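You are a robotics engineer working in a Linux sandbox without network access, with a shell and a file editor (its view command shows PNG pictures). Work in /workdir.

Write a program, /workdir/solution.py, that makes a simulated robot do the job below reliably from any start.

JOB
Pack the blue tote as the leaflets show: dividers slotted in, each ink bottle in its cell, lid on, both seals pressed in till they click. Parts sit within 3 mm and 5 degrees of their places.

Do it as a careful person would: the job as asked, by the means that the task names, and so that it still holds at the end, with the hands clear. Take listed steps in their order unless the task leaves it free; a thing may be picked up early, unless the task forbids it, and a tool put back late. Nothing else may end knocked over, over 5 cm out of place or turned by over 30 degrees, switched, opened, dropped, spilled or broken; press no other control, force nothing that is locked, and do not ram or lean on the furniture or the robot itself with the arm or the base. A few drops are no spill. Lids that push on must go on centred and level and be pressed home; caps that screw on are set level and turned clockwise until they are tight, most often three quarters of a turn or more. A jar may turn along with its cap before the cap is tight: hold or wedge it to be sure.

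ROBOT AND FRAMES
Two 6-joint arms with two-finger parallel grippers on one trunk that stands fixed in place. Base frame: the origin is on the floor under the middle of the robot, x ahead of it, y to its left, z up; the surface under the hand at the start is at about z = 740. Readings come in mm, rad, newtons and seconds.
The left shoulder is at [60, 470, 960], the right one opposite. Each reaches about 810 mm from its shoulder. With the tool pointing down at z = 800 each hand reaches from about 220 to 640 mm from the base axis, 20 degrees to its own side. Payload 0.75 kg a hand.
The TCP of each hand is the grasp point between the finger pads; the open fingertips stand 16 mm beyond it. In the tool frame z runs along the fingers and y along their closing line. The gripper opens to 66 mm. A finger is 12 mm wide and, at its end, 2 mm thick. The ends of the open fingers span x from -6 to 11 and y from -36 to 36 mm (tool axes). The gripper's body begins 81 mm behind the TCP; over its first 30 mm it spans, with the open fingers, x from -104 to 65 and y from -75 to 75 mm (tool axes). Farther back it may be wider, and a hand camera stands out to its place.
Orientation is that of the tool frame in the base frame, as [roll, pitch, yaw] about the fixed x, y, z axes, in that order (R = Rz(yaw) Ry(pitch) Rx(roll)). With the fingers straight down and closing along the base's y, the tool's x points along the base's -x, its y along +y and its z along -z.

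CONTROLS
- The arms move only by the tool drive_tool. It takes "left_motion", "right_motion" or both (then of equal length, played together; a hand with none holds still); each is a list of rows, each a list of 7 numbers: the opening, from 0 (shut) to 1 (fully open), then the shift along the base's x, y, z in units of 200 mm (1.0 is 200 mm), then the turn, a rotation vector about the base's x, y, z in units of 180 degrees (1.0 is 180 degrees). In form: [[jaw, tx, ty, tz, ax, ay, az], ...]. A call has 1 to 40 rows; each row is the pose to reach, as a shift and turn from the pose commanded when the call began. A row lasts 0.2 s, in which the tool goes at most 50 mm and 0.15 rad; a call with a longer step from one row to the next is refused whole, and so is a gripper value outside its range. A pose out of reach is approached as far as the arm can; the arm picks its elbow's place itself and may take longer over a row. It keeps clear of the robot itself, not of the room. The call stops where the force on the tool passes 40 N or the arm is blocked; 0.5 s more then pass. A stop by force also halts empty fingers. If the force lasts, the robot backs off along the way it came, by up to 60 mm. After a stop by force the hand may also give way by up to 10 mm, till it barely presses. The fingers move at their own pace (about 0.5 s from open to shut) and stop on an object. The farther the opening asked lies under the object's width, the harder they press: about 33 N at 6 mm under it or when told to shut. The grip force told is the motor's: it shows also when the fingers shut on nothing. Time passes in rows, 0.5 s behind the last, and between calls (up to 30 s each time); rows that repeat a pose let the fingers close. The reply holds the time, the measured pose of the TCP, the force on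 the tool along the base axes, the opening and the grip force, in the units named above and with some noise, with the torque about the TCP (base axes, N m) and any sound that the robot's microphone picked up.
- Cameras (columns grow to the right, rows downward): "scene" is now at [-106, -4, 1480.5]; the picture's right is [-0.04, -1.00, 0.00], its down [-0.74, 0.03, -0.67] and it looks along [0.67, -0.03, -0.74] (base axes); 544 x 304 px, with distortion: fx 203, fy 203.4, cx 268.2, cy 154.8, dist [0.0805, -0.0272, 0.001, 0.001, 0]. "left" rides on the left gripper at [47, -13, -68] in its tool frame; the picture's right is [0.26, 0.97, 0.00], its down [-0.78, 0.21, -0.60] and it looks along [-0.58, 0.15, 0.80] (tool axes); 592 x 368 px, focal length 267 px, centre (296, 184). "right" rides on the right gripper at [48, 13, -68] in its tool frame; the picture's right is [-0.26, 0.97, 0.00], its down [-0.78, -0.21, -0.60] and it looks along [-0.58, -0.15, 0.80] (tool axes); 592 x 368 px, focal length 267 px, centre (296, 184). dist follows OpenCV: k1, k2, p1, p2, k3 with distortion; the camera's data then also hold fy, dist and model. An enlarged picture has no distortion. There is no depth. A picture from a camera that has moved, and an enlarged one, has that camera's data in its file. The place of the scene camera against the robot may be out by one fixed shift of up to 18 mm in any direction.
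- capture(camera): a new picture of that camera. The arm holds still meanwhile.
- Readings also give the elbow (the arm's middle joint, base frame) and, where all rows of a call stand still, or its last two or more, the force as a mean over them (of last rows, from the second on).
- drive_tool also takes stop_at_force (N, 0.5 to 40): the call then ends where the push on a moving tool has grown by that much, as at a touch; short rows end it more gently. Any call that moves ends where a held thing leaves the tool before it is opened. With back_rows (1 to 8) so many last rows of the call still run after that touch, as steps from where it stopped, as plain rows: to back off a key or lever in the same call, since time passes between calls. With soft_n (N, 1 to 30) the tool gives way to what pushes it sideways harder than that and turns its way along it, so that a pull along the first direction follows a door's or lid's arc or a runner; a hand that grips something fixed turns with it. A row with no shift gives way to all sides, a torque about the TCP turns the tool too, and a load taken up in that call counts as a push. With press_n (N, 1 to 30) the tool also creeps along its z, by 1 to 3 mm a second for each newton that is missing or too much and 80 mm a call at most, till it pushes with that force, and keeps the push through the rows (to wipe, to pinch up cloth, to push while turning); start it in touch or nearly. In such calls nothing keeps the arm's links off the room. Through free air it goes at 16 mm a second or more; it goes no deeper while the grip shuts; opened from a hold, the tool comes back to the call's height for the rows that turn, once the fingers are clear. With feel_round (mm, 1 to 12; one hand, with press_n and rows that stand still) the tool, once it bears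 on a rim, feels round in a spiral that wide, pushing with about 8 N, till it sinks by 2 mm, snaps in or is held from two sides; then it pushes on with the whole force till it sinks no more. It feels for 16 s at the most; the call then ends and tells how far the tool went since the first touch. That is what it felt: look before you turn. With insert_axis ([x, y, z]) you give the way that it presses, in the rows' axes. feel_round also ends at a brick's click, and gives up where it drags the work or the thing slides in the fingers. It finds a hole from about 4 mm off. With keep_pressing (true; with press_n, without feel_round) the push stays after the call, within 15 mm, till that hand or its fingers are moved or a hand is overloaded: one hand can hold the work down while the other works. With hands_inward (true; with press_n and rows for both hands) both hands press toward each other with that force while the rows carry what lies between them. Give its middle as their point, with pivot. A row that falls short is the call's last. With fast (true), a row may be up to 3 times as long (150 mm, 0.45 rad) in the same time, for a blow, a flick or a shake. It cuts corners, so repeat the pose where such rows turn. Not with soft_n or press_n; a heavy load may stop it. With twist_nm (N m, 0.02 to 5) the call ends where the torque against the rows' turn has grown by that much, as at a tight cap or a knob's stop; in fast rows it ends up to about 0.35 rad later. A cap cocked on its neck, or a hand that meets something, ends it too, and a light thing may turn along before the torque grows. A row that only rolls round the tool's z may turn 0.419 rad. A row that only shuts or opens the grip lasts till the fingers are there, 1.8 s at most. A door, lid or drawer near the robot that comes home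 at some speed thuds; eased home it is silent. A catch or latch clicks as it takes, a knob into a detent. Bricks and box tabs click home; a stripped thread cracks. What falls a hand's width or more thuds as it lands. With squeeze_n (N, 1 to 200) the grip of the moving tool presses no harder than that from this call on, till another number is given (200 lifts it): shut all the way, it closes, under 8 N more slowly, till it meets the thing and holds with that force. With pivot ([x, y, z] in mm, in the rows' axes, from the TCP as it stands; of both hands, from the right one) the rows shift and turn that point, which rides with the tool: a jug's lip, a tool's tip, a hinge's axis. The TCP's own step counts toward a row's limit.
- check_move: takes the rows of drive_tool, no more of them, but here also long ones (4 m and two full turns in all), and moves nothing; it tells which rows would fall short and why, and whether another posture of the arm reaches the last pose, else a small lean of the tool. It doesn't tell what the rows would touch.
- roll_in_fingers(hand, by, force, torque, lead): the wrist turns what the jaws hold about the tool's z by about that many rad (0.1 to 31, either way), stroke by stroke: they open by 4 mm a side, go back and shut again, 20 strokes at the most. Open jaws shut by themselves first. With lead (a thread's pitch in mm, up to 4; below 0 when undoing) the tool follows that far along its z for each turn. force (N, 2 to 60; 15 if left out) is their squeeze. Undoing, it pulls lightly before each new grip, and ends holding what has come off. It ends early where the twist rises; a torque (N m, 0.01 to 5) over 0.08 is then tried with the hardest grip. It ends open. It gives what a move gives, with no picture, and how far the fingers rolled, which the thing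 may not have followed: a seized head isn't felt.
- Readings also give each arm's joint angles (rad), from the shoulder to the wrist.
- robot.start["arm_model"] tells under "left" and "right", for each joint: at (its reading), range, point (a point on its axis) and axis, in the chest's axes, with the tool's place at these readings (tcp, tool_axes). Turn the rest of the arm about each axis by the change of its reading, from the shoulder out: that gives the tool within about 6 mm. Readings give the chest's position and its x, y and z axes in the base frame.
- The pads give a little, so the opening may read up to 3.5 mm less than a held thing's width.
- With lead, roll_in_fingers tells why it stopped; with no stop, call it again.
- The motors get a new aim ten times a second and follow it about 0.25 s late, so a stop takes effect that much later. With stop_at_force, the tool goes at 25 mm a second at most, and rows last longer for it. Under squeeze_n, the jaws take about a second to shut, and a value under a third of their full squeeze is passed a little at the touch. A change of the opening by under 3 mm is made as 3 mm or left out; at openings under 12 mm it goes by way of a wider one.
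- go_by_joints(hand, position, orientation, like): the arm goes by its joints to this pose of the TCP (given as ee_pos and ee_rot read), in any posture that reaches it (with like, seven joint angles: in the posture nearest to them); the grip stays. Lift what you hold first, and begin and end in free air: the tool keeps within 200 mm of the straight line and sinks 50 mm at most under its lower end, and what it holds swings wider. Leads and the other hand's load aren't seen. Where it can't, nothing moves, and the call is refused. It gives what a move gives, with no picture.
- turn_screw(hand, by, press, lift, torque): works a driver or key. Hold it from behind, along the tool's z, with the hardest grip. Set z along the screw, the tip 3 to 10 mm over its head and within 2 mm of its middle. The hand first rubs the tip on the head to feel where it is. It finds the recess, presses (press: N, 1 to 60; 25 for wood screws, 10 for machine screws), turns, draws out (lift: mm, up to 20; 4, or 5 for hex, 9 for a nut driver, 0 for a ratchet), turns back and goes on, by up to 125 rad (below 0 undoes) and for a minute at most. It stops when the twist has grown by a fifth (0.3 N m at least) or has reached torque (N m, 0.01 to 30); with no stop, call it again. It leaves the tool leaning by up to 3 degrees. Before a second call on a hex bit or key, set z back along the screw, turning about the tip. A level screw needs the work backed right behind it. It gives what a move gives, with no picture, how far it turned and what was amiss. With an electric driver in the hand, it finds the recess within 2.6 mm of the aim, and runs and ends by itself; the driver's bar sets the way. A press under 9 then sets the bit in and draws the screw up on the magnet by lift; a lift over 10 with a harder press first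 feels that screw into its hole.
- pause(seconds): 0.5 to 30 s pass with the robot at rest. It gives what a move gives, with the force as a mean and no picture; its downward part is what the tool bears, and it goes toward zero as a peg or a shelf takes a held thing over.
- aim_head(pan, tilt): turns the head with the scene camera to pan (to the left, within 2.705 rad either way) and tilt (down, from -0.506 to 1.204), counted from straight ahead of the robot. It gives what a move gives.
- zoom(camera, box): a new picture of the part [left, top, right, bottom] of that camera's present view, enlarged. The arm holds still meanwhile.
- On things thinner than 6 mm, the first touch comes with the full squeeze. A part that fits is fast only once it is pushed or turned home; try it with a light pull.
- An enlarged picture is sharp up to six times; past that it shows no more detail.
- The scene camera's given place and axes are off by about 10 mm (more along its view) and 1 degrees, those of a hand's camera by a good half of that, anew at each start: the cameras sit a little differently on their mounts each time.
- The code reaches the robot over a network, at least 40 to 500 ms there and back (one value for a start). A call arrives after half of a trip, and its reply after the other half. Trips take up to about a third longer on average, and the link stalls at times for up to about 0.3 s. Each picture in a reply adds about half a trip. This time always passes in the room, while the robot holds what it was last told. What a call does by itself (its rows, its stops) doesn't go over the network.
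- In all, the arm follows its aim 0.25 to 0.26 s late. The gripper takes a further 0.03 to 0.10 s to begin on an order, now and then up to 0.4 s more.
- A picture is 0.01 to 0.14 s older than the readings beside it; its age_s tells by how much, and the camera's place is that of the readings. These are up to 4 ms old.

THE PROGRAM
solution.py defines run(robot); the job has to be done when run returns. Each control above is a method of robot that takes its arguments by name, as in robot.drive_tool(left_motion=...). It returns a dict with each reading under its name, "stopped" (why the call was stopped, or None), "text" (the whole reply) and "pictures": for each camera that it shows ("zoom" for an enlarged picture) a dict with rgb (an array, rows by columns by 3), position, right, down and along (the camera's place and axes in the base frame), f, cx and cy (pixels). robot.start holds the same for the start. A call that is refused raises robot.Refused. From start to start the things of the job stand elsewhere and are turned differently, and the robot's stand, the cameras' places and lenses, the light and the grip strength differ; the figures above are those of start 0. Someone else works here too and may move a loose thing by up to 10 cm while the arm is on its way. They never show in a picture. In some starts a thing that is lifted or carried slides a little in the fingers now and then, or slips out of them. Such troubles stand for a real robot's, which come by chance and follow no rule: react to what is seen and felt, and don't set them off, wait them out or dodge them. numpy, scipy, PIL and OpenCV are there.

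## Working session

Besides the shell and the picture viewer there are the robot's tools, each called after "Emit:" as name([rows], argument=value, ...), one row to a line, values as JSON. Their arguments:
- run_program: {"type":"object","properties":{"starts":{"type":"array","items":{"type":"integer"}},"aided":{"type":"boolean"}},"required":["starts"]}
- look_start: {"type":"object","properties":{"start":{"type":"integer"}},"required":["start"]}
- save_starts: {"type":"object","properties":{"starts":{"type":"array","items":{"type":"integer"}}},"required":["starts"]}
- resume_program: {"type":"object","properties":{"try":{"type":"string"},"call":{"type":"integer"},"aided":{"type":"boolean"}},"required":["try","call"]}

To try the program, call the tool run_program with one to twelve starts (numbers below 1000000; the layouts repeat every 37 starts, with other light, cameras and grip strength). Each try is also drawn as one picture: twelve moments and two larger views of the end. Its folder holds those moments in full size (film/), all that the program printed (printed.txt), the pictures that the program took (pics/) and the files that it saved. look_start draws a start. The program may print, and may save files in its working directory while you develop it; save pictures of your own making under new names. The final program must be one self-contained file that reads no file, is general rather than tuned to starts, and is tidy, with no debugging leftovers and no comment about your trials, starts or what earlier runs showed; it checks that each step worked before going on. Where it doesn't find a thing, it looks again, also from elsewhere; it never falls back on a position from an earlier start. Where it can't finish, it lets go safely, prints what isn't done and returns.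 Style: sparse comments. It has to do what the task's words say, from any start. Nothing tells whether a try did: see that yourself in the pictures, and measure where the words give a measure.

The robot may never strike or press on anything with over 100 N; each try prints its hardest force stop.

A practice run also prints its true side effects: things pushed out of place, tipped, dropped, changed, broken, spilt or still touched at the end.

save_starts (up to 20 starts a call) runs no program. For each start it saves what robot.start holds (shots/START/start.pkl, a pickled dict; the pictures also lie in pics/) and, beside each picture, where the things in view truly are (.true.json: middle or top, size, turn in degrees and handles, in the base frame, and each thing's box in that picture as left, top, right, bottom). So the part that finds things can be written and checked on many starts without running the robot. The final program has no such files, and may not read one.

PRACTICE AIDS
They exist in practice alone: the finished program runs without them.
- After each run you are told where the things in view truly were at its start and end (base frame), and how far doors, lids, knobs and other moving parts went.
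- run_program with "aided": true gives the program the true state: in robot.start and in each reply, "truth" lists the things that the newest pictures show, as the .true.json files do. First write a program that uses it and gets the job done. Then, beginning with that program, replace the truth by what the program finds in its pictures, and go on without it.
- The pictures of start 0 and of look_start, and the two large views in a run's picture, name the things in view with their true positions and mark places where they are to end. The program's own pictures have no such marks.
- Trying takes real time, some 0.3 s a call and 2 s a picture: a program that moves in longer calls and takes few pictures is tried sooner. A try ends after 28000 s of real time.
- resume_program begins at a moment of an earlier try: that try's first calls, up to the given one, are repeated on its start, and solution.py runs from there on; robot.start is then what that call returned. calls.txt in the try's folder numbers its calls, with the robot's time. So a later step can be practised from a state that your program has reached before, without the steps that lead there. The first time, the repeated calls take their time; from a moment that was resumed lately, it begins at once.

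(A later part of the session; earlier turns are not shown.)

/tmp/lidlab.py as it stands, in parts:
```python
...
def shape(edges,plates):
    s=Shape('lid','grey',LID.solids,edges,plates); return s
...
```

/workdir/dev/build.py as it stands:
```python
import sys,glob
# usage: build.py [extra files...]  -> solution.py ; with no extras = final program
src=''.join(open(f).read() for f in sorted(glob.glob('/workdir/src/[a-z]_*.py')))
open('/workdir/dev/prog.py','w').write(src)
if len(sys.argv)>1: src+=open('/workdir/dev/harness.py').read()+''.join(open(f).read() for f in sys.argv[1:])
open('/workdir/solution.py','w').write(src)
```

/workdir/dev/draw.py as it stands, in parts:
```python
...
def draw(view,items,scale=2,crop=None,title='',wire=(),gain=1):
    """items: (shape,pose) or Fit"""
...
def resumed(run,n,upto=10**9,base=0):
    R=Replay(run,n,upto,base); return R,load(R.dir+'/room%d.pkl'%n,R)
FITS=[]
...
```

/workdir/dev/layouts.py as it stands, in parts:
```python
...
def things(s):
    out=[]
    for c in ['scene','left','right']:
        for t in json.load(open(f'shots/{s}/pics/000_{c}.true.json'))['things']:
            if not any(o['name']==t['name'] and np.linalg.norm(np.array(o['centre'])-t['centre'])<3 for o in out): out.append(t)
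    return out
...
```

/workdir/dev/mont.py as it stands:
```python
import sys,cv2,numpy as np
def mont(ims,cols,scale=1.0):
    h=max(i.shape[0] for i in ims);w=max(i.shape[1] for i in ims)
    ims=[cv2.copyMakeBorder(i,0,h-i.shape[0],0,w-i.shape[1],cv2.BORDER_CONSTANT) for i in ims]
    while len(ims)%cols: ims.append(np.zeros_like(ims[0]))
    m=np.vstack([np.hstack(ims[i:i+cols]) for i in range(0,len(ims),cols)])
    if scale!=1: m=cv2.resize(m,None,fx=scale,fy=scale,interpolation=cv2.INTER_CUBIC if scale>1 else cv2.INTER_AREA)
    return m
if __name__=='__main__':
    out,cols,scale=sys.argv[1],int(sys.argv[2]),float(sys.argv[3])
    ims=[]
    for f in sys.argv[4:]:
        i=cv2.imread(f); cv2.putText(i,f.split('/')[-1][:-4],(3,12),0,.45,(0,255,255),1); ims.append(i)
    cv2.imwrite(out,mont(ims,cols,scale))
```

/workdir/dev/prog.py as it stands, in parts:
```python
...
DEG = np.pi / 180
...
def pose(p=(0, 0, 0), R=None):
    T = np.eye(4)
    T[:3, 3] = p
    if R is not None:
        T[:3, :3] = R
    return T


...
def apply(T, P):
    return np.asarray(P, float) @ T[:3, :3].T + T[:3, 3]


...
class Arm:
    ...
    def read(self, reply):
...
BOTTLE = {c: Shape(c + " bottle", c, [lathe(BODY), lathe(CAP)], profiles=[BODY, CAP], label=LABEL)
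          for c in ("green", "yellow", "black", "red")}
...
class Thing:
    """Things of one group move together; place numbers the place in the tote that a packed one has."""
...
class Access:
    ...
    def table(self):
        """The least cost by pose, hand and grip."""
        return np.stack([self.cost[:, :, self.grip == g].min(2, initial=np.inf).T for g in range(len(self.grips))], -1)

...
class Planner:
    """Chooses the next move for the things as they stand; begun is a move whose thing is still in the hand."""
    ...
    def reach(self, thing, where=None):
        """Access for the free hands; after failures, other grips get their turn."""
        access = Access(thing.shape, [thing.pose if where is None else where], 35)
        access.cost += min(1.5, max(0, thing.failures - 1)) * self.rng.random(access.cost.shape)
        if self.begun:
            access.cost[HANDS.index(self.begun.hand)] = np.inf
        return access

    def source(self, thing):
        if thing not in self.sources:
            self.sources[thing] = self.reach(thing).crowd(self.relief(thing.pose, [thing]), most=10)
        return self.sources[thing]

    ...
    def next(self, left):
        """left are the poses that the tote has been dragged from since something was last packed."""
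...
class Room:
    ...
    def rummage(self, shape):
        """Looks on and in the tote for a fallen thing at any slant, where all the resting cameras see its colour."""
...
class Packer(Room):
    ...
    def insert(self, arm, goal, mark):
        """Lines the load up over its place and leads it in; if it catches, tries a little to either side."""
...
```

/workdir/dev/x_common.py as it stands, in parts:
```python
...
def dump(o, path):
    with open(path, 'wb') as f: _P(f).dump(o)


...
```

```bash
cd /workdir; sed -n 26,172p src/e_plan.py; cat dev/draw.py
```

```text
    def __init__(self, shape, where, group=None):
        self.shape, self.pose, self.name, self.place, self.failures = shape, where, shape.name, None, 0
        self.group = shape if shape in (TOTE, RACK) else group


class Relief:
    """The height of everything round some places on a 1 mm grid, grown by several margins."""

    def __init__(self, things, poses):
        places = np.reshape(poses, (-1, 4, 4))[:, :2, 3]
        self.origin = np.maximum(places.min(0) - 220, (130, -850)).round()
        self.size = np.maximum(np.minimum(places.max(0) + 220, (850, 850)) - self.origin, 1).astype(int)
        height = np.full(self.size, 10 * TABLE, np.int16)
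        for P in sorted((apply(t.pose, s.corners) for t in things for s in t.shape.solids), key=lambda P: P[:, 2].max()):
            corners = np.round((P[:, :2] - self.origin)[:, ::-1] * 8).astype(np.int32)
            cv2.fillConvexPoly(height, cv2.convexHull(corners), int(10 * P[:, 2].max()), shift=3)
        self.grown = {}
        for margin in range(1, 17):
            height = cv2.dilate(height, cv2.getStructuringElement(cv2.MORPH_CROSS if margin % 2 else cv2.MORPH_RECT, (3, 3)))
            if margin in (1, 2, 4, 8, 16):
                self.grown[margin] = height.ravel()

    def rise(self, T, points, *margins):
        """How far points that ride on each pose must be raised to keep each margin."""
        T = (pose(np.r_[0.5 - self.origin, 0]) @ T)[:, :3].astype(np.float32)
        P = (T.reshape(-1, 4) @ np.c_[points, np.ones(len(points))].T.astype(np.float32)).reshape(len(T), 3, len(points))
        i, j = (np.clip(P[:, k].astype(np.int32), 0, self.size[k] - 1) for k in (0, 1))
        cells, level = i * int(self.size[1]) + j, (10 * P[:, 2]).astype(np.int16)
        return np.array([(self.grown[m].take(cells) - level).max(1) / 10 + m for m in margins])

    def crowding(self, T, opening):
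        """How tight each tool pose is: 0 is roomy, infinite touches."""
        cost = np.zeros(len(T))
        for points, margins, weights in zip(hand_skin(round(opening)), ((1, 2, 4), (4, 8, 16)), ((0.8, 0.3), (1.2, 0.3))):
            for rows in np.array_split(np.flatnonzero(cost < np.inf), len(T) // 100 + 1):
                tight = self.rise(T[rows], points, *margins) > 0
                cost[rows] += np.where(tight[0], np.inf, weights @ tight[1:])
        return cost


@functools.lru_cache(None)
def hand_skin(opening):
    """Points on the fingers' ends and on the rest of the gripper."""
    solids = gripper(opening).solids
    ends = np.vstack([s.skin(4) for s in solids[-4::2]])
    rest = np.vstack([s.skin(11) for s in solids])
    return ends[ends[:, 2] > -32], rest[(rest[:, 2] < -40) & ((rest[:, 2] > -140) | (rest[:, 2] < -190))]


class Grip:
    """Where the tool stands in a thing's frame when the pads, at depth, close on the point."""

    def __init__(self, point, depth, width, tilt, roll=0.0, askew=0.0, bearing=0.0, cost=0.0, final=True):
        R = rx(askew * DEG) @ leaning(bearing, tilt * DEG, roll)
        self.pose, self.width, self.cost, self.final = pose(point - R @ [3, 0, depth], R), width, cost, final


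@functools.lru_cache(None)
def grips(shape):
    rolls, tilts = (0, np.pi), range(-45, 46, 9)
    if shape is SEAL:
        found = [Grip((0, 0, 25), 10.5, 18, t, r, cost=(t - 45) ** 2 / 900) for t in (35, 40, 45, 52, 60, 75, 90) for r in rolls]
        found += [Grip((0, 0, 25), 10.5, 18, t, r, cost=1, final=False) for t in (105, 120, 132, 140) for r in rolls]
        found += [Grip((0, 0, 16), 10, 32, 90, r, bearing=5 * DEG, cost=2, final=False) for r in (np.pi / 2, -np.pi / 2)]
        found += [Grip((0, 0, 24), 10.5, 21, t, np.pi, a, cost=5, final=False) for t in (41, 50, 130, 139) for a in (-28, 28)]
    elif shape is LID:
        found = [Grip((x, 0, 25), 8, 14.6, t, cost=(t / 40) ** 2 + abs(x) / 12) for x in (0, -15, 15) for t in tilts]
    elif shape is TOTE:
        found = [Grip((x, y, 80), 5, 8, t, cost=(t / 50) ** 2 + abs(x) / 50) for x in (0, -32, 32, -64, 64, -96, 96)
                 for y in (67, -67) for t in tilts]
        found += [Grip((x, 0, 82), 6, 34, t, bearing=np.pi / 2, cost=(t / 50) ** 2) for x in (145, -145) for t in tilts]
    elif shape in DIVIDERS:
        found = [Grip((s * x, 0, 45), 3, 4, t, cost=(t / 40) ** 2 + (x / 70) ** 2) for s in (1, -1) for t in tilts
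                 for x in ((16, 42, 88) if shape is LONG else (18, 26, 38))]
    else:
        found = [Grip((0, 0, 65.5), 8, 30, t, r, cost=(t / 45) ** 2) for t in (0, 9, 17, 24, 31, 40, 48, 55, 62, 70) for r in rolls]
    return [g for g in found
            if min(s.distance(apply(g.pose, hand_skin(round(g.width + 8))[1])).min() for s in shape.solids) > 3]


class Access:
    """What it costs each hand to hold a shape by each grip, at poses that differ only in place and yaw."""

    def __init__(self, shape, poses, lift=0.0, final=False):
        self.grips, self.poses = grips(shape), np.array(poses)
        ways = [(g, S @ grip.pose) for g, grip in enumerate(self.grips) if grip.final or not final for S in shape.turns]
        ways = [(g, G) for g, G in ways if abs(self.poses[0, 2] @ G[:, 1]) < 0.13 and self.poses[0, 2] @ G[:, 2] < 0.01]
        self.grip, self.ways = np.array([g for g, G in ways], int), np.reshape([G for g, G in ways], (-1, 4, 4))
        T = (self.poses[:, None] @ self.ways).reshape(-1, 4, 4)
        cost = [np.maximum(strain(hand, T), 0.7 * strain(hand, shifted(T, lift * Z))) for hand in HANDS]
        self.cost = np.reshape(cost, (2, len(poses), len(ways))) + [self.grips[g].cost / 2 for g in self.grip]

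    def crowd(self, relief, rows=(0,), most=6.0):
        widths = np.array([self.grips[g].width for g in self.grip])
        for width in set(widths):
            p, w = np.nonzero((self.cost[:, rows].min(0) < most) & (widths == width))
            p = np.array(rows)[p]
            self.cost[:, p, w] += relief.crowding(self.poses[p] @ self.ways[w], width + 8)
        self.cost[self.cost >= most] = np.inf
        return self

    def table(self):
        """The least cost by pose, hand and grip."""
        return np.stack([self.cost[:, :, self.grip == g].min(2, initial=np.inf).T for g in range(len(self.grips))], -1)

    def way(self, p, h, g):
        return self.ways[np.argmin(np.where(self.grip == g, self.cost[h, p], np.inf))]

    def only(self, h, g):
        """The access that is left once a hand has taken hold."""
        held, w = copy.copy(self), np.argmin(np.where(self.grip == g, self.cost[h, 0], np.inf))
        held.cost = np.full_like(self.cost, np.inf)
        held.cost[h, 0, w] = 0
        return held


class Move:
    """One hand takes a thing by the tool pose take and leaves it at goal by the tool pose leave, both in its frame."""

    def __init__(self, thing, source, target, p=0, place=None):
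        total = source.table()[0] + target.table()[p]
        h, g = np.unravel_index(total.argmin(), total.shape)
        self.thing, self.place, self.cost, self.hand, self.width = thing, place, total[h, g], HANDS[h], source.grips[g].width
        if self.cost < np.inf:
            self.take, self.leave, self.goal = source.way(0, h, g), target.way(p, h, g), target.poses[p]
            self.origin, self.hold = source.poses[0], source.only(h, g)


class Push:
    """One hand comes down beside a thing with shut fingers, at the tool pose take in its frame, and shoves it by step."""

    def __init__(self, thing, hand, T, step):
        self.thing, self.hand, self.take, self.step, self.width = thing, hand, inv(thing.pose) @ T, step, 0


class Table:
    """How far each map cell lies from the edges of the free top, and what stands fixed round it."""

    def __init__(self, inland, far):
        self.inland = inland
        leaflets = Solid([(x, y, z) for x, z in ((far, 700), (far + 40, 1000), (far + 200, 700)) for y in (-800, 800)])
        self.fixtures = [Thing(TRUNK, np.eye(4)), Thing(Shape("leaflets", None, [leaflets]), pose((25, 0, 0)))]

    def margin(self, P):
        i, j = (np.clip((P[..., k] - axis[0]) // 2, 0, len(axis) - 1).astype(int) for k, axis in enumerate((MAP_X, MAP_Y)))
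        return self.inland[i, j]

import sys; sys.path.insert(0,'/workdir/dev')
from prog import *
from mont import mont
import pickle,glob
np.set_printoptions(precision=2,suppress=True,linewidth=180)
def draw(view,items,scale=2,crop=None,title='',wire=(),gain=1):
    """items: (shape,pose) or Fit"""
    im=cv2.resize(np.clip(view.rgb[:,:,::-1]*gain,0,255).astype(np.uint8),None,fx=scale,fy=scale,interpolation=cv2.INTER_CUBIC); allp=[]
    for it in items:
        if not isinstance(it,Fit):
            f=Fit.__new__(Fit); f.shape,f.pose=it[:2]; f.but=it[2] if len(it)>2 else None; it=f
        E=it.visible(view)
        if len(E)==0: continue
        uv=view.project(apply(it.pose,E[:,:3]))*scale; allp.append(uv)
        for p in uv: cv2.circle(im,(int((p[0]-.5)*16),int((p[1]-.5)*16)),14,(0,255,0) if it.shape.colour!='green' else (255,0,255),-1,cv2.LINE_AA,4)
    for sh,T in wire:
        for s in sh.solids:
            uv=view.project(apply(T,s.corners))*scale; allp.append(uv)
            cv2.polylines(im,[cv2.convexHull(np.clip(uv,-5000,5000).astype(np.int32))],True,(0,255,255),1,cv2.LINE_AA)
    if crop is not None and allp:
        c=np.vstack(allp); c=(c.min(0)+c.max(0))/2; w,h=crop; x=int(np.clip(c[0]-w/2,0,max(0,im.shape[1]-w))); y=int(np.clip(c[1]-h/2,0,max(0,im.shape[0]-h))); im=im[y:y+h,x:x+w].copy()
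    cv2.putText(im,title,(3,12),0,.45,(0,255,255),1); return im
def show(ims,cols,scale=1): cv2.imwrite('/workdir/dev/m.png',mont(ims,cols,scale))
class End(BaseException): pass
import json,os
exec(open('/workdir/dev/x_common.py').read())
class Replay:
    """replays the calls of a run from call number n on (n = a checkpoint)"""
    class Refused(Exception): pass
    def __init__(s,run,n=0,upto=10**9,base=0):
        s.dir=glob.glob(f'/workdir/runs/{run}*')[0]; s.log=[l for l in pickle.load(open(s.dir+'/rec.pkl','rb')) if not isinstance(l[2],str)]; s.i=n-base; s.upto=upto-base; s.b0=base; s.truth=None
    def pictures(s,n):
        out={}
        shots=[i+1+s.b0 for i,l in enumerate(s.log) if l[0] in ('capture','zoom')]
        files=sorted((f for f in glob.glob(s.dir+'/pics/*.png') if not f.split('/')[-1].startswith('000')),key=lambda f:int(f.split('/')[-1].split('_')[0]))
        files=files[len(files)-len(shots):]
        for f in [files[shots.index(n)]] if n in shots else []:
            p=json.load(open(f[:-3]+'json')); p['rgb']=cv2.imread(f)[:,:,::-1]; out[f[:-4].split('_')[-1]]=p
        return out
    def __getattr__(s,name):
        if name.startswith('__'): raise AttributeError(name)
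        def call(**k):
            if s.i>=min(s.upto,len(s.log)) or s.log[s.i][0]!=name: raise End(s.i+s.b0,name)
            r=s.log[s.i][2]; s.i+=1; s.truth=r.get('truth') or s.truth
            return dict(r,pictures=s.pictures(s.i+s.b0))
        return call
def resumed(run,n,upto=10**9,base=0):
    R=Replay(run,n,upto,base); return R,load(R.dir+'/room%d.pkl'%n,R)
FITS=[]
_init=Fit.__init__
def _spy(s,shape,prior,*a,**k): _init(s,shape,prior,*a,**k); s.prior=prior; FITS.append(s)
Fit.__init__=_spy
def rect(view,T,u,v,ur,vr,s=6,grid=10,title='',gain=1.3,o=(0,0,0)):
    """rectify onto plane o+a*u+b*v in frame T"""
    a=np.arange(ur[0],ur[1],1/s)+.5/s; b=np.arange(vr[1],vr[0],-1/s)-.5/s
    P=apply(T,np.array(o)+a[None,:,None]*np.array(u,float)+b[:,None,None]*np.array(v,float))
    at=(view.project(P)-.5).astype(np.float32); im=np.clip(cv2.remap(view.rgb,at[...,0],at[...,1],cv2.INTER_CUBIC)[:,:,::-1]*gain,0,255).astype(np.uint8).copy()
    for x in np.arange(np.ceil(ur[0]/grid)*grid,ur[1],grid):
        for y in np.arange(np.ceil(vr[0]/grid)*grid,vr[1],grid): cv2.circle(im,(int((x-ur[0])*s),int((vr[1]-y)*s)),1,(255,255,255),-1)
        if round(x/grid)%2==0: cv2.putText(im,'%d'%x,(int((x-ur[0])*s)-8,im.shape[0]-3),0,.35,(0,255,255))
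    for y in np.arange(np.ceil(vr[0]/grid)*grid,vr[1],grid): cv2.putText(im,'%d'%y,(0,int((vr[1]-y)*s)+4),0,.35,(0,255,255))
    cv2.putText(im,title,(30,12),0,.45,(0,255,255),1); return im
def lying(x,y,yaw): return flat(x,y,yaw,TABLE+9)@pose(R=ry(-np.pi/2))@pose((0,0,-16))
def tune(make,p0,inst,iters=5,free=None,sig=3.):
    """make(p)->shape; inst: list of [pose,doubt,views]"""
    p=np.array(p0,float); free=list(range(len(p))) if free is None else free
    for it in range(iters):
        sh=make(p); H=np.eye(len(free))/sig**2; g=(np.array(p0)-p)[free]/sig**2; res=[]
        alts=[make(p+1e-3*np.eye(len(p))[i]) for i in free]
        for I in inst:
            f=Fit(sh,I[0],I[1],I[2],I[3] if len(I)>3 else None); A=[];b=[];w=[]
            for k,v in enumerate(I[2]):
                eye=apply(inv(f.pose),v.pose[:3,3]); E=sh.edges(eye); Ev=f.visible(v); r=f.sample(k,0)
                if r is None: continue
                idx=[np.argmin(np.abs(E-e).sum(1)) for e in Ev]; at=lambda P:v.project(apply(f.pose,P)); uv=at(Ev[:,:3])
                n=unit(at(Ev[:,:3]+.1*Ev[:,3:6])-uv)[:,::-1]*[1,-1]; n*=np.where(((at(Ev[:,:3]+.1*Ev[:,6:])-uv)*n).sum(1)<0,-1,1)[:,None]
                Es=[a.edges(eye) for a in alts]
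                if any(len(e)!=len(E) for e in Es): continue
                Jp=np.array([((at(e[idx,:3])-uv)*n).sum(1)/1e-3 for e in Es]).T
                px=v.f/norm(eye); pl,wt=v.steps(uv,n,int(3+2*px),sh.tints); sg=max(1,px*(1.5 if it<2 else .7)); like=wt*np.exp(-.5*(pl/sg)**2); j=like.argmax(1); rr=np.arange(len(j))
                A.append(np.c_[Jp,r[0]@f.root]); b.append(pl[rr,j]); w.append(like[rr,j]*4)
            if not A: continue
            A=np.vstack(A);b=np.concatenate(b);w=np.concatenate(w); M=(A.T*w)@A; m=A.T@(w*b); n=len(free); Mi=np.linalg.inv(M[n:,n:]+np.eye(6)*8)
            H+=M[:n,:n]-M[:n,n:]@Mi@M[n:,:n]; g+=m[:n]-M[:n,n:]@Mi@m[n:]; res.append(f)
        p[free]+=np.linalg.solve(H,g)
    print(p,'\n sd',np.sqrt(np.diag(np.linalg.inv(H))),[round(f.share,2) for f in res]); return p,res
D={s:pickle.load(open(f'/workdir/runs/017_start{s}/out.pkl','rb')) for s in (40,43)} if 'D017' in sys.argv else None
def shot(run,n,camera=None):
    """calibrated view of call n"""
    R=Replay(run); rooms=sorted(int(f.split('room')[-1][:-4]) for f in glob.glob(R.dir+'/room*.pkl'))
    room=load(R.dir+'/room%d.pkl'%([r for r in rooms if r<=n] or rooms[:1])[-1],R)
    pics=R.pictures(n); name,p=list(pics.items())[0]; cam=R.log[n-1][1]['camera']
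    q=None
    if cam in HANDS:
        for l in R.log[:n][::-1]:
            if cam+'_joint angles' in l[2]: room.arms[cam].read(dict(l[2],text='')); q=room.arms[cam].q; break
    v=View(p,cam,q); v.pose=room.rig.camera(cam,q); return v,room
```

```bash
cd /workdir; for s in 425 427 431 439; do echo "== $s"; grep -n -B8 -m1 "bottle is not where" runs/039_start$s/log.txt | cut -c1-220; done; echo; grep -n -B12 -A3 "arm was stopped" runs/039_start425/log.txt | cut -c1-260; cat dev/x_spy.py
```

```text
== 425
403-   fit202 yellow l n[3] s0.04 d[ 0.4 -1.4 -1.2  0.2  0.  -0. ] sd[1.8 0.8 3.7 3.  0.1 0.1]
404-   fit203 yellow l n[5] s0.06 d[ 1.7 -4.6 -0.4  2.9  0.  -0. ] sd[0.6 0.3 1.3 0.5 0.1 0.1]
405-   fit204 yellow l n[10] s0.11 d[ 3.3  7.1  0.1 -0.2 -0.   0. ] sd[0.7 1.5 3.5 1.7 0.1 0.1]
406-   fit205 yellow l n[1] s0.01 d[ 0.2  0.7 -0.4  0.6  0.  -0. ] sd[2.5 2.4 4.  2.9 0.1 0.1]
407-   fit206 yellow l n[0] s0.00 d[ 0.2 -1.  -0.2  1.2 -0.  -0. ] sd
408-   fit207 yellow l n[1] s0.01 d[ 1.7 -2.2 -0.1 -0.4  0.   0. ] sd[2.5 2.6 3.7 3.  0.1 0.1]
409-   fit208 yellow l n[4] s0.06 d[ 4.2  0.7 -1.   0.6 -0.  -0. ] sd[1.4 0.7 3.4 0.7 0.1 0.1]
410-   fit209 yellow l n[14] s0.16 d[ 2.3  8.9 -1.1 -2.7  0.   0. ] sd[0.2 0.4 0.8 0.6 0.1 0.1]
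411:TROUBLE the yellow bottle is not where it was
== 427
507-   fit270 green  l n[27] s0.42 d[ 6.2  4.2  1.1 -0.   0.  -0. ] sd[0.2 0.5 0.4 0.1 0.1 3. ]
508-   fit271 green  l n[22] s0.39 d[-1.7 -0.2  2.  -0.   0.  -0. ] sd[0.1 0.4 0.4 0.1 0.1 3. ]
509-   fit272 green  l n[19] s0.50 d[ 6.9  2.  -5.3  0.  -0.   0. ] sd[0.1 0.4 0.4 0.1 0.1 3. ]
510-   fit273 green  l n[6] s0.14 d[-3.  -5.5 -1.4  0.  -0.   0. ] sd[0.5 1.2 1.3 0.1 0.1 3. ]
511-   fit274 green  l n[24] s0.43 d[-2.3  4.7  3.2 -0.   0.  -0. ] sd[0.1 0.3 0.3 0.1 0.1 3. ]
512-   fit275 green  l n[26] s0.41 d[ 3.1  2.5  1.6 -0.  -0.  -0. ] sd[0.1 0.4 0.4 0.1 0.1 3. ]
513-   fit276 green  l n[28] s0.33 d[-0.   5.7  3.1 -0.  -0.  -0. ] sd[0.1 0.4 0.4 0.1 0.1 3. ]
514-   fit277 green  l n[23] s0.40 d[ 7.3 -7.8 -2.1  0.   0.   0. ] sd[0.1 0.4 0.4 0.1 0.1 3. ]
515:TROUBLE the green bottle is not where it was
== 431
442-   fit239 yellow l n[28] s0.43 d[ 1.6 -8.3  7.6  0.  -0.  -0. ] sd[0.4 0.2 0.3 0.1 0.1 3. ]
443-   fit240 yellow l n[20] s0.27 d[  3.9 -13.9   1.2   0.    0.   -0. ] sd[0.5 0.3 0.5 0.1 0.1 3. ]
444-   fit241 yellow l n[15] s0.16 d[-1.  -2.3  1.9 -0.  -0.   0. ] sd[0.7 0.4 0.9 0.1 0.1 3. ]
445-   fit242 yellow l n[25] s0.32 d[-0.   8.6  2.5 -0.  -0.   0. ] sd[0.4 0.2 0.3 0.1 0.1 3. ]
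446-   fit243 yellow l n[19] s0.29 d[-3.3  2.4  3.4 -0.  -0.   0. ] sd[0.5 0.3 0.5 0.1 0.1 3. ]
447-   fit244 yellow l n[20] s0.36 d[-1.9 -5.7 -1.6  0.  -0.  -0. ] sd[0.4 0.2 0.4 0.1 0.1 3. ]
448-   fit245 yellow l n[13] s0.14 d[-6.   0.5  1.2 -0.  -0.   0. ] sd[0.6 0.1 0.6 0.1 0.1 3. ]
449-   fit246 yellow l n[24] s0.32 d[ 6.9 -7.9 -0.6  0.   0.  -0. ] sd[0.5 0.3 0.4 0.1 0.1 3. ]
450:TROUBLE the yellow bottle is not where it was
== 439
441-   fit239 yellow l n[13] s0.21 d[-8.5 -1.3  1.6 -0.   0.   0. ] sd[0.1 0.2 0.5 0.1 0.1 3. ]
442-   fit240 yellow l n[17] s0.29 d[ 2.1 -1.7  0.   0.   0.  -0. ] sd[0.1 0.2 0.4 0.1 0.1 3. ]
443-   fit241 yellow l n[20] s0.25 d[-7.8  5.5 -0.4 -0.  -0.   0. ] sd[0.1 0.4 1.  0.1 0.1 3. ]
444-   fit242 yellow l n[28] s0.38 d[ 3.6 -1.4  3.1 -0.  -0.   0. ] sd[0.1 0.2 0.4 0.1 0.1 3. ]
445-   fit243 yellow l n[27] s0.31 d[-2.3 -5.7  3.2 -0.  -0.   0. ] sd[0.1 0.2 0.5 0.1 0.1 3. ]
446-   fit244 yellow l n[16] s0.24 d[-7.8 -4.8  0.9  0.   0.  -0. ] sd[0.1 0.2 0.5 0.1 0.1 3. ]
447-   fit245 yellow l n[9] s0.29 d[-3.4 13.9 -3.2  0.   0.   0. ] sd[0.1 0.2 0.7 0.1 0.1 3. ]
448-   fit246 yellow l n[14] s0.20 d[ 8.2 -8.5  0.5  0.   0.  -0. ] sd[0.1 0.2 0.5 0.1 0.1 3. ]
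449:TROUBLE the yellow bottle is not where it was

242-   TRUE red bottle [ 4.  -4.  -0.3] tilt 0 yaw -43.0 tote [463.0, -3.0, 783.0] 81.0
243-CHECKPOINT 442 t 691.0
244-   fit129 tote s n[338] s1.00 d[-0.  0.  0.  0. -0. -0.] sd[0.2 0.5 0.5 0.1 0.2 0.1]
245-   fit130 tote l n[338] s1.00 d[ 1.  -0.7 -0.5  0.1  0.2 -0.1] sd[0.5 0.3 0.6 0.2 0.1 0.1]
246-   fit131 tote r n[337] s1.00 d[ 2.1  3.6  0.5  0.3 -0.4  0.4] sd[0.4 0.2 0.4 0.2 0.1 0.1]
247-MOVE left red bottle [490. 239.]->[442. 101.] place 11 cost 0.4 tilt 0,0 cpu 1 lacking []
248-   fit132 red bo l n[98] s0.86 d[-0.5 -0.5 -0.  -0.  -0.  -0. ] sd[0.1 0.  0.2 0.1 0.1 3. ]
249-   fit133 red bo l n[99] s0.90 d[-0.5  0.5 -0.5  0.  -0.1  0. ] sd[0.1 0.1 0.3 0.1 0.1 2. ]
250-   grip 50.0 
251-   grip 29.0 
252-   withdraw true[240.8   5.1  45. ] tilt0
253-  STOP 465 stopped in row 8 (left hand): the held thing left the tool; the commanded pose is now the measured one
254:TROUBLE the arm was stopped
255-   grip 50.0 
256-   withdraw 
257-   withdraw 
--
353-   fit178 tote s n[338] s1.00 d[-0. -0. -0.  0. -0. -0.] sd[0.2 0.5 0.5 0.1 0.2 0.1]
354-   fit179 tote l n[338] s1.00 d[ 1.1 -1.  -0.5  0.1  0.1 -0.1] sd[0.5 0.3 0.6 0.2 0.1 0.1]
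355-   fit180 tote r n[338] s1.00 d[ 2.1  3.6  0.5  0.3 -0.4  0.4] sd[0.4 0.2 0.4 0.2 0.1 0.1]
356-   fit181 yellow s+l+r n[68, 66, 71] s0.97 d[ 1.1 -0.1  0.4 -0.  -0.   0. ] sd[0.1 0.1 0.1 0.2 0.2 0.2]
357-   fit182 yellow s+l+r n[68, 64, 71] s0.96 d[ 1.2 -0.1  0.5 -0.2 -0.1  0. ] sd[0.1 0.1 0.1 0.3 0.3 1. ]
358-MOVE left yellow bottle [331. 467.]->[424. -27.] place 7 cost 0.8 tilt 23,23 cpu 2 lacking []
359-   fit183 yellow l n[130] s0.93 d[ 0.  -0.3 -0.   0.1 -0.  -0. ] sd[0.1 0.1 0.2 0.1 0.1 3. ]
360-   fit184 yellow l n[96] s0.91 d[-0.1 -0.3  0.   0.  -0.  -0. ] sd[0.1 0.1 0.2 0.1 0.1 2. ]
361-   grip 49.9 true[ 32.4 -34.7  40. ] tilt0
362-   grip 28.9 
363-   withdraw true[443.6 193.6  48. ] tilt0
364-  STOP 667 stopped in row 8 (left hand): the held thing left the tool; the commanded pose is now the measured one
365:TROUBLE the arm was stopped
366-   grip 49.9 
367-   withdraw 
368-   withdraw 


def spy(R):
    """logs the fits and the steps, and keeps a drawing of each fit"""
    os.makedirs('fits', exist_ok=True)
    init, count = Fit.__init__, [0]
    def fit_init(s, shape, prior, doubt, views, but=None):
        init(s, shape, prior, doubt, views, but)
        if not R.__dict__.get('verbose'): return
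        count[0] += 1
        d = gap(prior @ pose(shape.middle), s.pose @ pose(shape.middle)); d[3:] /= DEG
        sd = np.sqrt(np.diag(moved(s.doubt, pose(shape.middle)))) * [1, 1, 1, 57, 57, 57] if s.count else ''
        R.say('   fit%d %s %s n%s s%.2f d%s sd%s' % (count[0], shape.name[:6], '+'.join(v.camera[0] for v in views), s.matched, s.share, d, sd))
        for k, v in enumerate(views):
            im = cv2.resize(v.rgb[:, :, ::-1].astype(np.uint8), None, fx=1.5, fy=1.5, interpolation=cv2.INTER_CUBIC)
            E = s.visible(v)
            for p in v.project(apply(s.pose, E[:, :3])) * 1.5:
                cv2.circle(im, (int((p[0] - .5) * 16), int((p[1] - .5) * 16)), 14, (0, 255, 0) if shape.colour != 'green' else (255, 0, 255), -1, cv2.LINE_AA, 4)
            cv2.imwrite('fits/%d_%d.jpg' % (count[0], k), im)
    Fit.__init__ = fit_init
    def wrap_method(cls, name, show):
        f = getattr(cls, name)
        def g(s, *a, **k):
            r = f(s, *a, **k)
            if R.__dict__.get('verbose'): R.say('  ', name, show(s, a, r))
            return r
        setattr(cls, name, g)
    wrap_method(Arm, 'grip', lambda s, a, r: '%.1f %s' % (r, rel(last[0], s) if last[0] and a[0] else ''))
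    last = [None, None]
    def rel(s, arm):
        if arm.hand in s.held: last[:] = s, s.held[arm.hand][0]
        thing = last[1]
        if not thing or thing.place is None and arm.hand not in s.held: return ''
        o, t = true_of(R, thing), true_of(R, s.tote)
        if not (o and t): return ''
        T = flat(*t['centre'][:2], yaw_of(s.tote.pose))
        return 'true%s tilt%s' % (apply(inv(T), o['centre']), o['tilt'])
    wrap_method(Packer, 'bring', lambda s, a, r: 'h%d miss%s F%s %s' % (a[2], (a[0].tool() - s.aim(*a[:4]))[:3, 3], a[0].force, rel(s, a[0])))
    wrap_method(Packer, 'withdraw', lambda s, a, r: rel(s, a[0]))
    follow = Arm.follow
    def fol(s, path, *a, **k):
        r = follow(s, path, *a, **k)
        if s.load < 0: R.say('   push %.0f' % (-9.81 * s.load), (s.tool() - forward(s.hand, path[-1] + s.offset))[:3, 3], s.force, [(o['centre'], o['tilt']) for o in R.truth or [] if ('lid' in o['name'] or 'orange' in o['name']) and o['centre'][2] > 790])
        return r
    Arm.follow = fol


def describe(m):
    if isinstance(m, Push): return '%s PUSH %s %s by %s' % (m.hand, m.thing.name, m.thing.pose[:2, 3].round(), m.step.round())
    T, G = m.thing.pose @ m.take, m.goal @ m.leave
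    return '%s %s %s->%s place %s cost %.1f tilt %d,%d' % (m.hand, m.thing.name, m.thing.pose[:2, 3].round(), m.goal[:2, 3].round(), m.place, m.cost,
                                                           np.arccos(min(1, -T[2, 2])) / DEG, np.arccos(min(1, -G[2, 2])) / DEG)


def report(room, R, thing):
    """true pose of a thing in the tote's true frame"""
    R.capture(camera='scene')
    o, t = true_of(R, thing), true_of(R, room.tote)
    if o and t:
        T = flat(*t['centre'][:2], yaw_of(room.tote.pose) + wrap(t['yaw'] * DEG - yaw_of(room.tote.pose), np.pi))
        at = apply(inv(T), o['centre']) - apply(PLACES[thing.place][2], thing.shape.middle) if thing.place is not None else o['centre'] - apply(thing.pose, thing.shape.middle)
        R.say('   TRUE', thing.name, at, 'tilt', o.get('tilt'), 'yaw', round(wrap(o['yaw'] - t['yaw'], 90), 1), 'tote', t['centre'], t['yaw'])
```

```bash
cd /workdir; sed -n 388,402p runs/039_start425/log.txt | cut -c1-200; sed -n 494,506p runs/039_start427/log.txt | cut -c1-200;  sed -n 425,441p runs/039_start431/log.txt | cut -c1-200; sed -n 428,440p runs/039_start439/log.txt | cut -c1-200
python - <<'E'
import sys; sys.path.insert(0,'dev')
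from mont import mont
import cv2
ims=[cv2.imread(f'runs/039_start{s}/fits/{n}_0.jpg') for s,n in ((425,196),(427,264),(431,233),(439,233))]
cv2.imwrite('dev/m.png',mont(ims,2,0.8))
E
```

```text
RUMMAGE 707 yellow bottle [(array([506.7,  79.7, 805.1]), 73)] true [([510.0, 76.0, 805.0], 72)]
   fit190 tote s n[338] s1.00 d[ 0.1  0.1 -0.   0.   0.   0. ] sd[0.1 0.3 0.3 0.  0.  0.1]
   fit191 tote l n[338] s1.00 d[ 0.   0.1 -0.   0.   0.  -0. ] sd[0.3 0.2 0.2 0.  0.  0.1]
   fit192 tote r n[338] s1.00 d[ 0.   0.3  0.   0.  -0.   0. ] sd[0.2 0.1 0.2 0.  0.  0.1]
SEARCH ['green bottle', 'yellow bottle', 'red bottle', 'black bottle'] -> []
   fit193 tote s n[338] s1.00 d[ 0. -0. -0. -0.  0. -0.] sd[0.2 0.5 0.5 0.1 0.2 0.1]
   fit194 tote l n[338] s1.00 d[ 1.3 -3.3  0.3 -0.1  0.1 -0. ] sd[0.5 0.3 0.6 0.2 0.1 0.1]
   fit195 tote r n[337] s1.00 d[ 0.9  1.4  0.5  0.2 -0.3  0.2] sd[0.4 0.2 0.4 0.2 0.1 0.1]
MOVE left yellow bottle [520. 107.]->[424. -26.] place 7 cost 2.5 tilt 59,30 cpu 22 lacking []
   fit196 yellow l n[1] s0.01 d[-0.   0.1 -0.1 -0.6 -0.   0. ] sd[0.6 0.8 2.4 3.  0.1 0.1]
   fit197 yellow l n[1] s0.01 d[ 0.9  1.1 -0.7 -1.   0.   0. ] sd[2.7 2.2 4.  2.8 0.1 0.1]
   fit198 yellow l n[2] s0.03 d[-0.5 -2.6 -0.1 -1.1  0.   0. ] sd[2.1 2.9 4.  2.9 0.1 0.1]
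   fit199 yellow l n[2] s0.02 d[ 0.3  1.1 -0.8  0.7 -0.  -0. ] sd[2.3 2.7 4.  2.9 0.1 0.1]
   fit200 yellow l n[1] s0.01 d[ 0.7  1.7  2.8 -2.4  0.   0. ] sd[2.7 2.3 4.  2.8 0.1 0.1]
   fit201 yellow l n[2] s0.02 d[ 1.2  2.   0.   0.1  0.  -0. ] sd[2.4 0.9 3.8 3.  0.1 0.1]
   fit259 tote l n[312] s1.00 d[-0.  -0.1  0.   0.   0.  -0. ] sd[0.2 0.1 0.2 0.  0.  0.1]
   fit260 tote r n[337] s1.00 d[ 0.1  0.1 -0.1  0.  -0.   0.1] sd[0.3 0.1 0.2 0.  0.  0.1]
SEARCH ['green bottle'] -> []
   fit261 tote s n[338] s1.00 d[ 0. -0. -0.  0. -0.  0.] sd[0.2 0.5 0.6 0.1 0.1 0.1]
   fit262 tote l n[307] s1.00 d[ 0.9 -0.6 -0.3  0.1  0.1 -0.3] sd[0.4 0.3 0.5 0.2 0.1 0.1]
   fit263 tote r n[336] s0.99 d[ 0.4  0.1 -1.9  0.2  0.1 -0.1] sd[0.5 0.2 0.4 0.2 0.1 0.1]
MOVE left green bottle [468.   2.]->[463. -11.] place 5 cost 4.3 tilt 40,39 cpu 17 lacking []
   fit264 green  l n[18] s0.32 d[-1.9 -2.   0.5  0.  -0.1  0. ] sd[0.1 0.3 0.4 0.1 0.1 3. ]
   fit265 green  l n[19] s0.35 d[-8.2  1.8 -0.   0.   0.   0. ] sd[0.1 0.4 0.4 0.1 0.1 3. ]
   fit266 green  l n[23] s0.38 d[-1.1  2.2 -1.9 -0.  -0.  -0. ] sd[0.1 0.4 0.4 0.1 0.1 3. ]
   fit267 green  l n[22] s0.37 d[-2.2  5.8  5.5 -0.  -0.  -0. ] sd[0.1 0.4 0.3 0.1 0.1 3. ]
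   fit268 green  l n[20] s0.29 d[ 2.   8.8  7.4 -0.   0.  -0. ] sd[0.2 0.4 0.4 0.1 0.1 3. ]
   fit269 green  l n[27] s0.48 d[7.  0.5 3.4 0.  0.  0. ] sd[0.1 0.3 0.4 0.1 0.1 3. ]
DROP yellow bottle [113.   -2.7   0. ]
TROUBLE dropped for practice
   grip 50.2 
   withdraw 
   withdraw 
CHECKPOINT 744 t 1547.9
RUMMAGE 747 yellow bottle [] true [([564.0, 144.0, 805.0], 73)]
   fit230 tote s n[338] s1.00 d[-0.  -0.1  0.  -0.  -0.  -0. ] sd[0.1 0.3 0.3 0.  0.  0.1]
   fit231 tote l n[321] s1.00 d[-0.  0. -0.  0.  0. -0.] sd[0.2 0.1 0.2 0.  0.  0.1]
   fit232 tote r n[330] s0.98 d[ 0.2  0.  -0.2 -0.   0.  -0.1] sd[0.3 0.1 0.2 0.  0.  0.1]
MOVE left yellow bottle [574. 148.]->[562.  88.] place 6 cost 0.6 tilt 31,30 cpu 17 lacking []
   fit233 yellow l n[21] s0.34 d[ 1.5  0.5  0.  -0.   0.   0. ] sd[0.4 0.2 0.3 0.1 0.1 3. ]
   fit234 yellow l n[26] s0.39 d[ 4.3 -1.2  6.2 -0.  -0.  -0. ] sd[0.5 0.3 0.3 0.1 0.1 3. ]
   fit235 yellow l n[27] s0.37 d[ 2.   2.8  0.8  0.   0.  -0. ] sd[0.3 0.2 0.3 0.1 0.1 3. ]
   fit236 yellow l n[28] s0.35 d[-0.9 -0.2 -1.4 -0.  -0.   0. ] sd[0.4 0.3 0.4 0.1 0.1 3. ]
   fit237 yellow l n[17] s0.29 d[ 5.2  9.1  1.1  0.   0.  -0. ] sd[0.4 0.2 0.4 0.1 0.1 3. ]
   fit238 yellow l n[17] s0.28 d[-0.9  0.4  2.1 -0.  -0.   0. ] sd[0.5 0.2 0.4 0.1 0.1 3. ]
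   fit228 tote l n[281] s1.00 d[ 0.9  0.5 -1.4  0.3  0.1 -0.2] sd[0.3 0.2 0.5 0.2 0.1 0.1]
   fit229 tote r n[338] s1.00 d[-0.5  2.2 -2.1  0.4 -0.   0.1] sd[0.6 0.3 0.5 0.2 0.1 0.1]
SEARCH ['yellow bottle', 'red bottle', 'black bottle'] -> []
   fit230 tote s n[338] s1.00 d[-0.  0.  0.  0.  0.  0.] sd[0.2 0.5 0.5 0.1 0.2 0.1]
   fit231 tote l n[281] s1.00 d[ 1.4  0.4 -1.7  0.3  0.1 -0.3] sd[0.3 0.2 0.5 0.2 0.1 0.1]
   fit232 tote r n[338] s1.00 d[ 0.4  0.8 -0.4  0.2 -0.1  0.2] sd[0.6 0.3 0.5 0.2 0.1 0.1]
MOVE left yellow bottle [437.  32.]->[426.  52.] place 7 cost 2.8 tilt 0,0 cpu 38 lacking []
   fit233 yellow l n[25] s0.40 d[-5.9 -0.8 -0.4  0.  -0.  -0. ] sd[0.1 0.1 0.3 0.1 0.1 3. ]
   fit234 yellow l n[25] s0.42 d[ 4.9 -5.8  4.4  0.  -0.  -0. ] sd[0.1 0.2 0.4 0.1 0.1 3. ]
   fit235 yellow l n[18] s0.35 d[ 3.7 -1.1 -0.5  0.  -0.  -0. ] sd[0.1 0.2 0.4 0.1 0.1 3. ]
   fit236 yellow l n[23] s0.37 d[ 5.3 -5.1 -0.9 -0.   0.   0. ] sd[0.1 0.2 0.4 0.1 0.1 3. ]
   fit237 yellow l n[18] s0.26 d[ 0.3 -7.   1.5 -0.   0.   0. ] sd[0.1 0.3 0.5 0.1 0.1 3. ]
   fit238 yellow l n[19] s0.32 d[-3.   1.9 -1.  -0.   0.   0. ] sd[0.1 0.2 0.4 0.1 0.1 3. ]
```

View /workdir/dev/m.png

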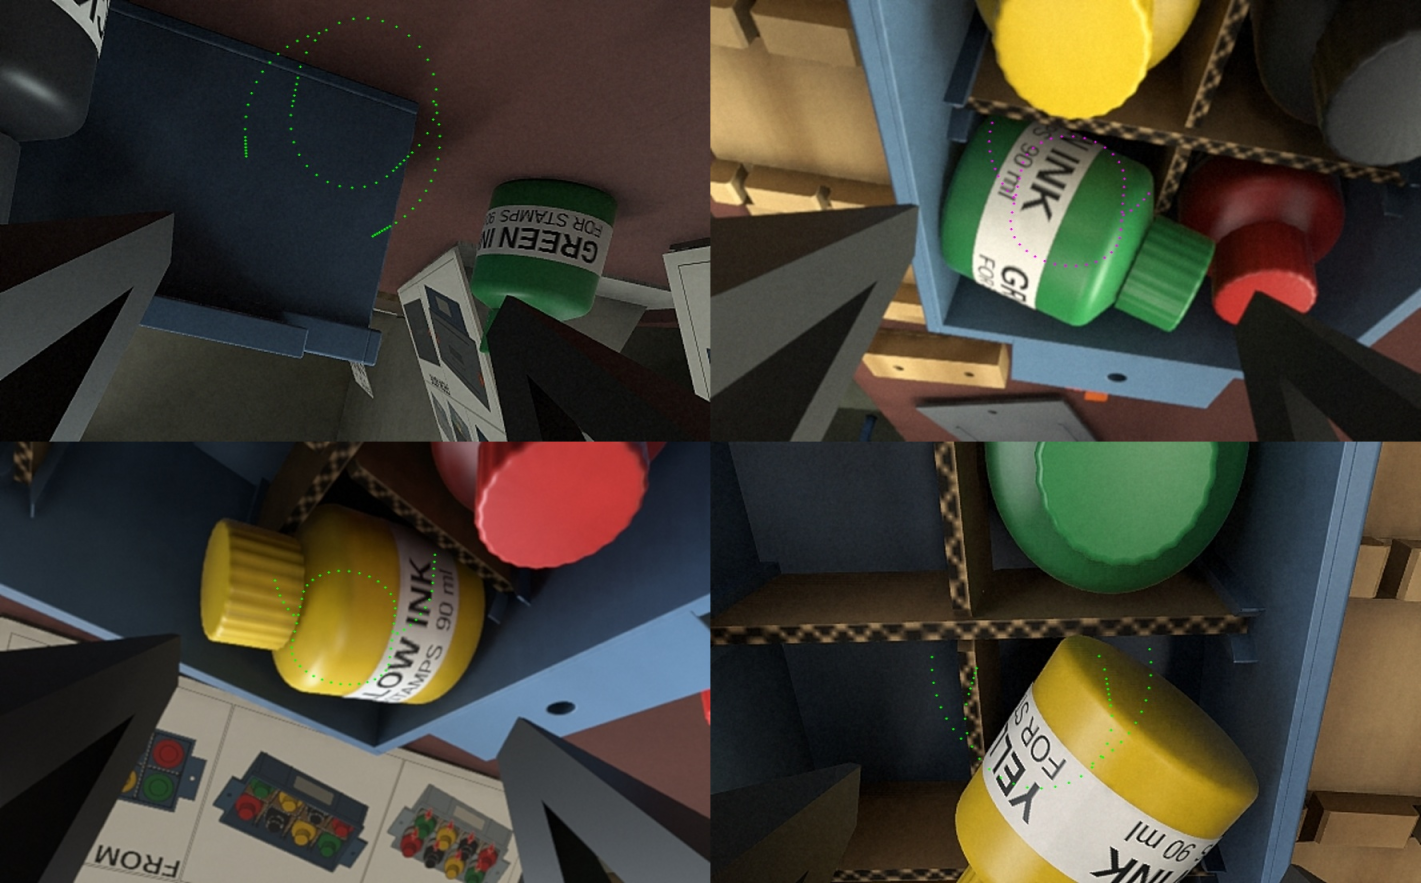

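```bash
cd /workdir; python dev/build.py >/dev/null; cat > /tmp/t9.py <<'E'
exec(open('/workdir/dev/draw.py').read())
cases=[('039_start425',707,'yellow'),('039_start427',910,'green'),('039_start429',629,'black'),('039_start431',747,'yellow'),('039_start431',477,'black'),('039_start433',995,'green'),('039_start439',717,'yellow')]
out=[]
for run,n,c in cases:
    R,room=resumed(run,n); before=list(room.things); FITS.clear()
    room.rummage(BOTTLE[c]); new=[t for t in room.things if t not in before]
    f=max(FITS[3:],key=lambda f:f.score)
    print(run,n,c,'best share %.2f count %d'%(f.share,f.count),len(new))
    if not new:
        t=Thing(BOTTLE[c],f.pose); room.things.append(t); print(apply(f.pose,t.shape.middle),np.arccos(f.pose[2,2])/DEG)
    else: t=new[0]
    P=Planner(room.things,room.table)
    a=P.reach(t); print('  free',a.table().min(1)[0], '\n  crowd',P.source(t).table().min(1)[0])
    m=P.next([]); print('  move',m and (m.cost,m.place))
    out.append((room.things,room.table,t))
    for k,sh in enumerate([x for x in globals().values() if isinstance(x,Shape)]): pass
import pickle
pickle.dump([([(x.shape.name,x.pose,x.place,x.group and x.group.name,x is t) for x in things],table.inland,table.fixtures[1].shape.corners[:,0].min()) for things,table,t in out],open('/tmp/strays.pkl','wb'))
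E
python /tmp/t9.py
```

```text
039_start425 707 yellow best share 0.97 count 344 1
  free [0.5  0.5  0.45 0.5  0.58 0.62 0.96 1.01 1.68 1.79  inf  inf  inf  inf  inf  inf  inf  inf  inf  inf] 
  crowd [inf inf inf inf inf inf inf inf inf inf inf inf inf inf inf inf inf inf inf inf]
  move None
039_start427 910 green best share 0.98 count 291 1
  free [inf inf inf inf inf inf inf inf inf inf inf inf inf inf inf inf inf inf inf inf] 
  crowd [inf inf inf inf inf inf inf inf inf inf inf inf inf inf inf inf inf inf inf inf]
  move None
039_start429 629 black best share 0.94 count 381 1
  free [ inf  inf 0.73 0.9  0.69 0.83 0.67 0.77 0.65 0.71 0.68 0.67 0.79 0.72 0.95 0.87 1.43 1.43 2.63 2.75] 
  crowd [inf inf inf inf inf inf inf inf inf inf inf inf inf inf inf inf inf inf inf inf]
  move None
039_start431 747 yellow best share 0.59 count 255 0
[567.75 124.61 811.09] 72.71924326849303
  free [inf inf inf inf inf inf inf inf inf inf inf inf inf inf inf inf inf inf inf inf] 
  crowd [inf inf inf inf inf inf inf inf inf inf inf inf inf inf inf inf inf inf inf inf]
  move None
039_start431 477 black best share 0.87 count 321 1
  free [0.71 0.71 0.64 0.81 0.58 0.7  0.52 0.58 0.49 0.49 0.58 0.49 0.75 0.61 0.93 0.77 1.14 0.96 1.59 1.53] 
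  crowd [ inf  inf  inf  inf  inf  inf  inf  inf  inf  inf  inf 1.59  inf  inf 2.03 1.87 2.24 2.06 2.69 2.63]
  move (np.float64(3.695530027224694), 8)
039_start433 995 green best share 0.90 count 373 1
  free [inf inf inf inf inf inf inf inf inf inf inf inf inf inf inf inf inf inf inf inf] 
  crowd [inf inf inf inf inf inf inf inf inf inf inf inf inf inf inf inf inf inf inf inf]
  move None
039_start439 717 yellow best share 0.96 count 357 1
  free [ inf  inf  inf  inf 0.78 0.66 0.5  0.58 0.5  0.59 0.59 0.66 0.72 0.78 0.87 0.92 1.06 1.1  1.32 1.34] 
  crowd [ inf  inf  inf  inf  inf  inf  inf  inf  inf  inf  inf  inf  inf  inf  inf  inf  inf  inf  inf 2.44]
  move None
```

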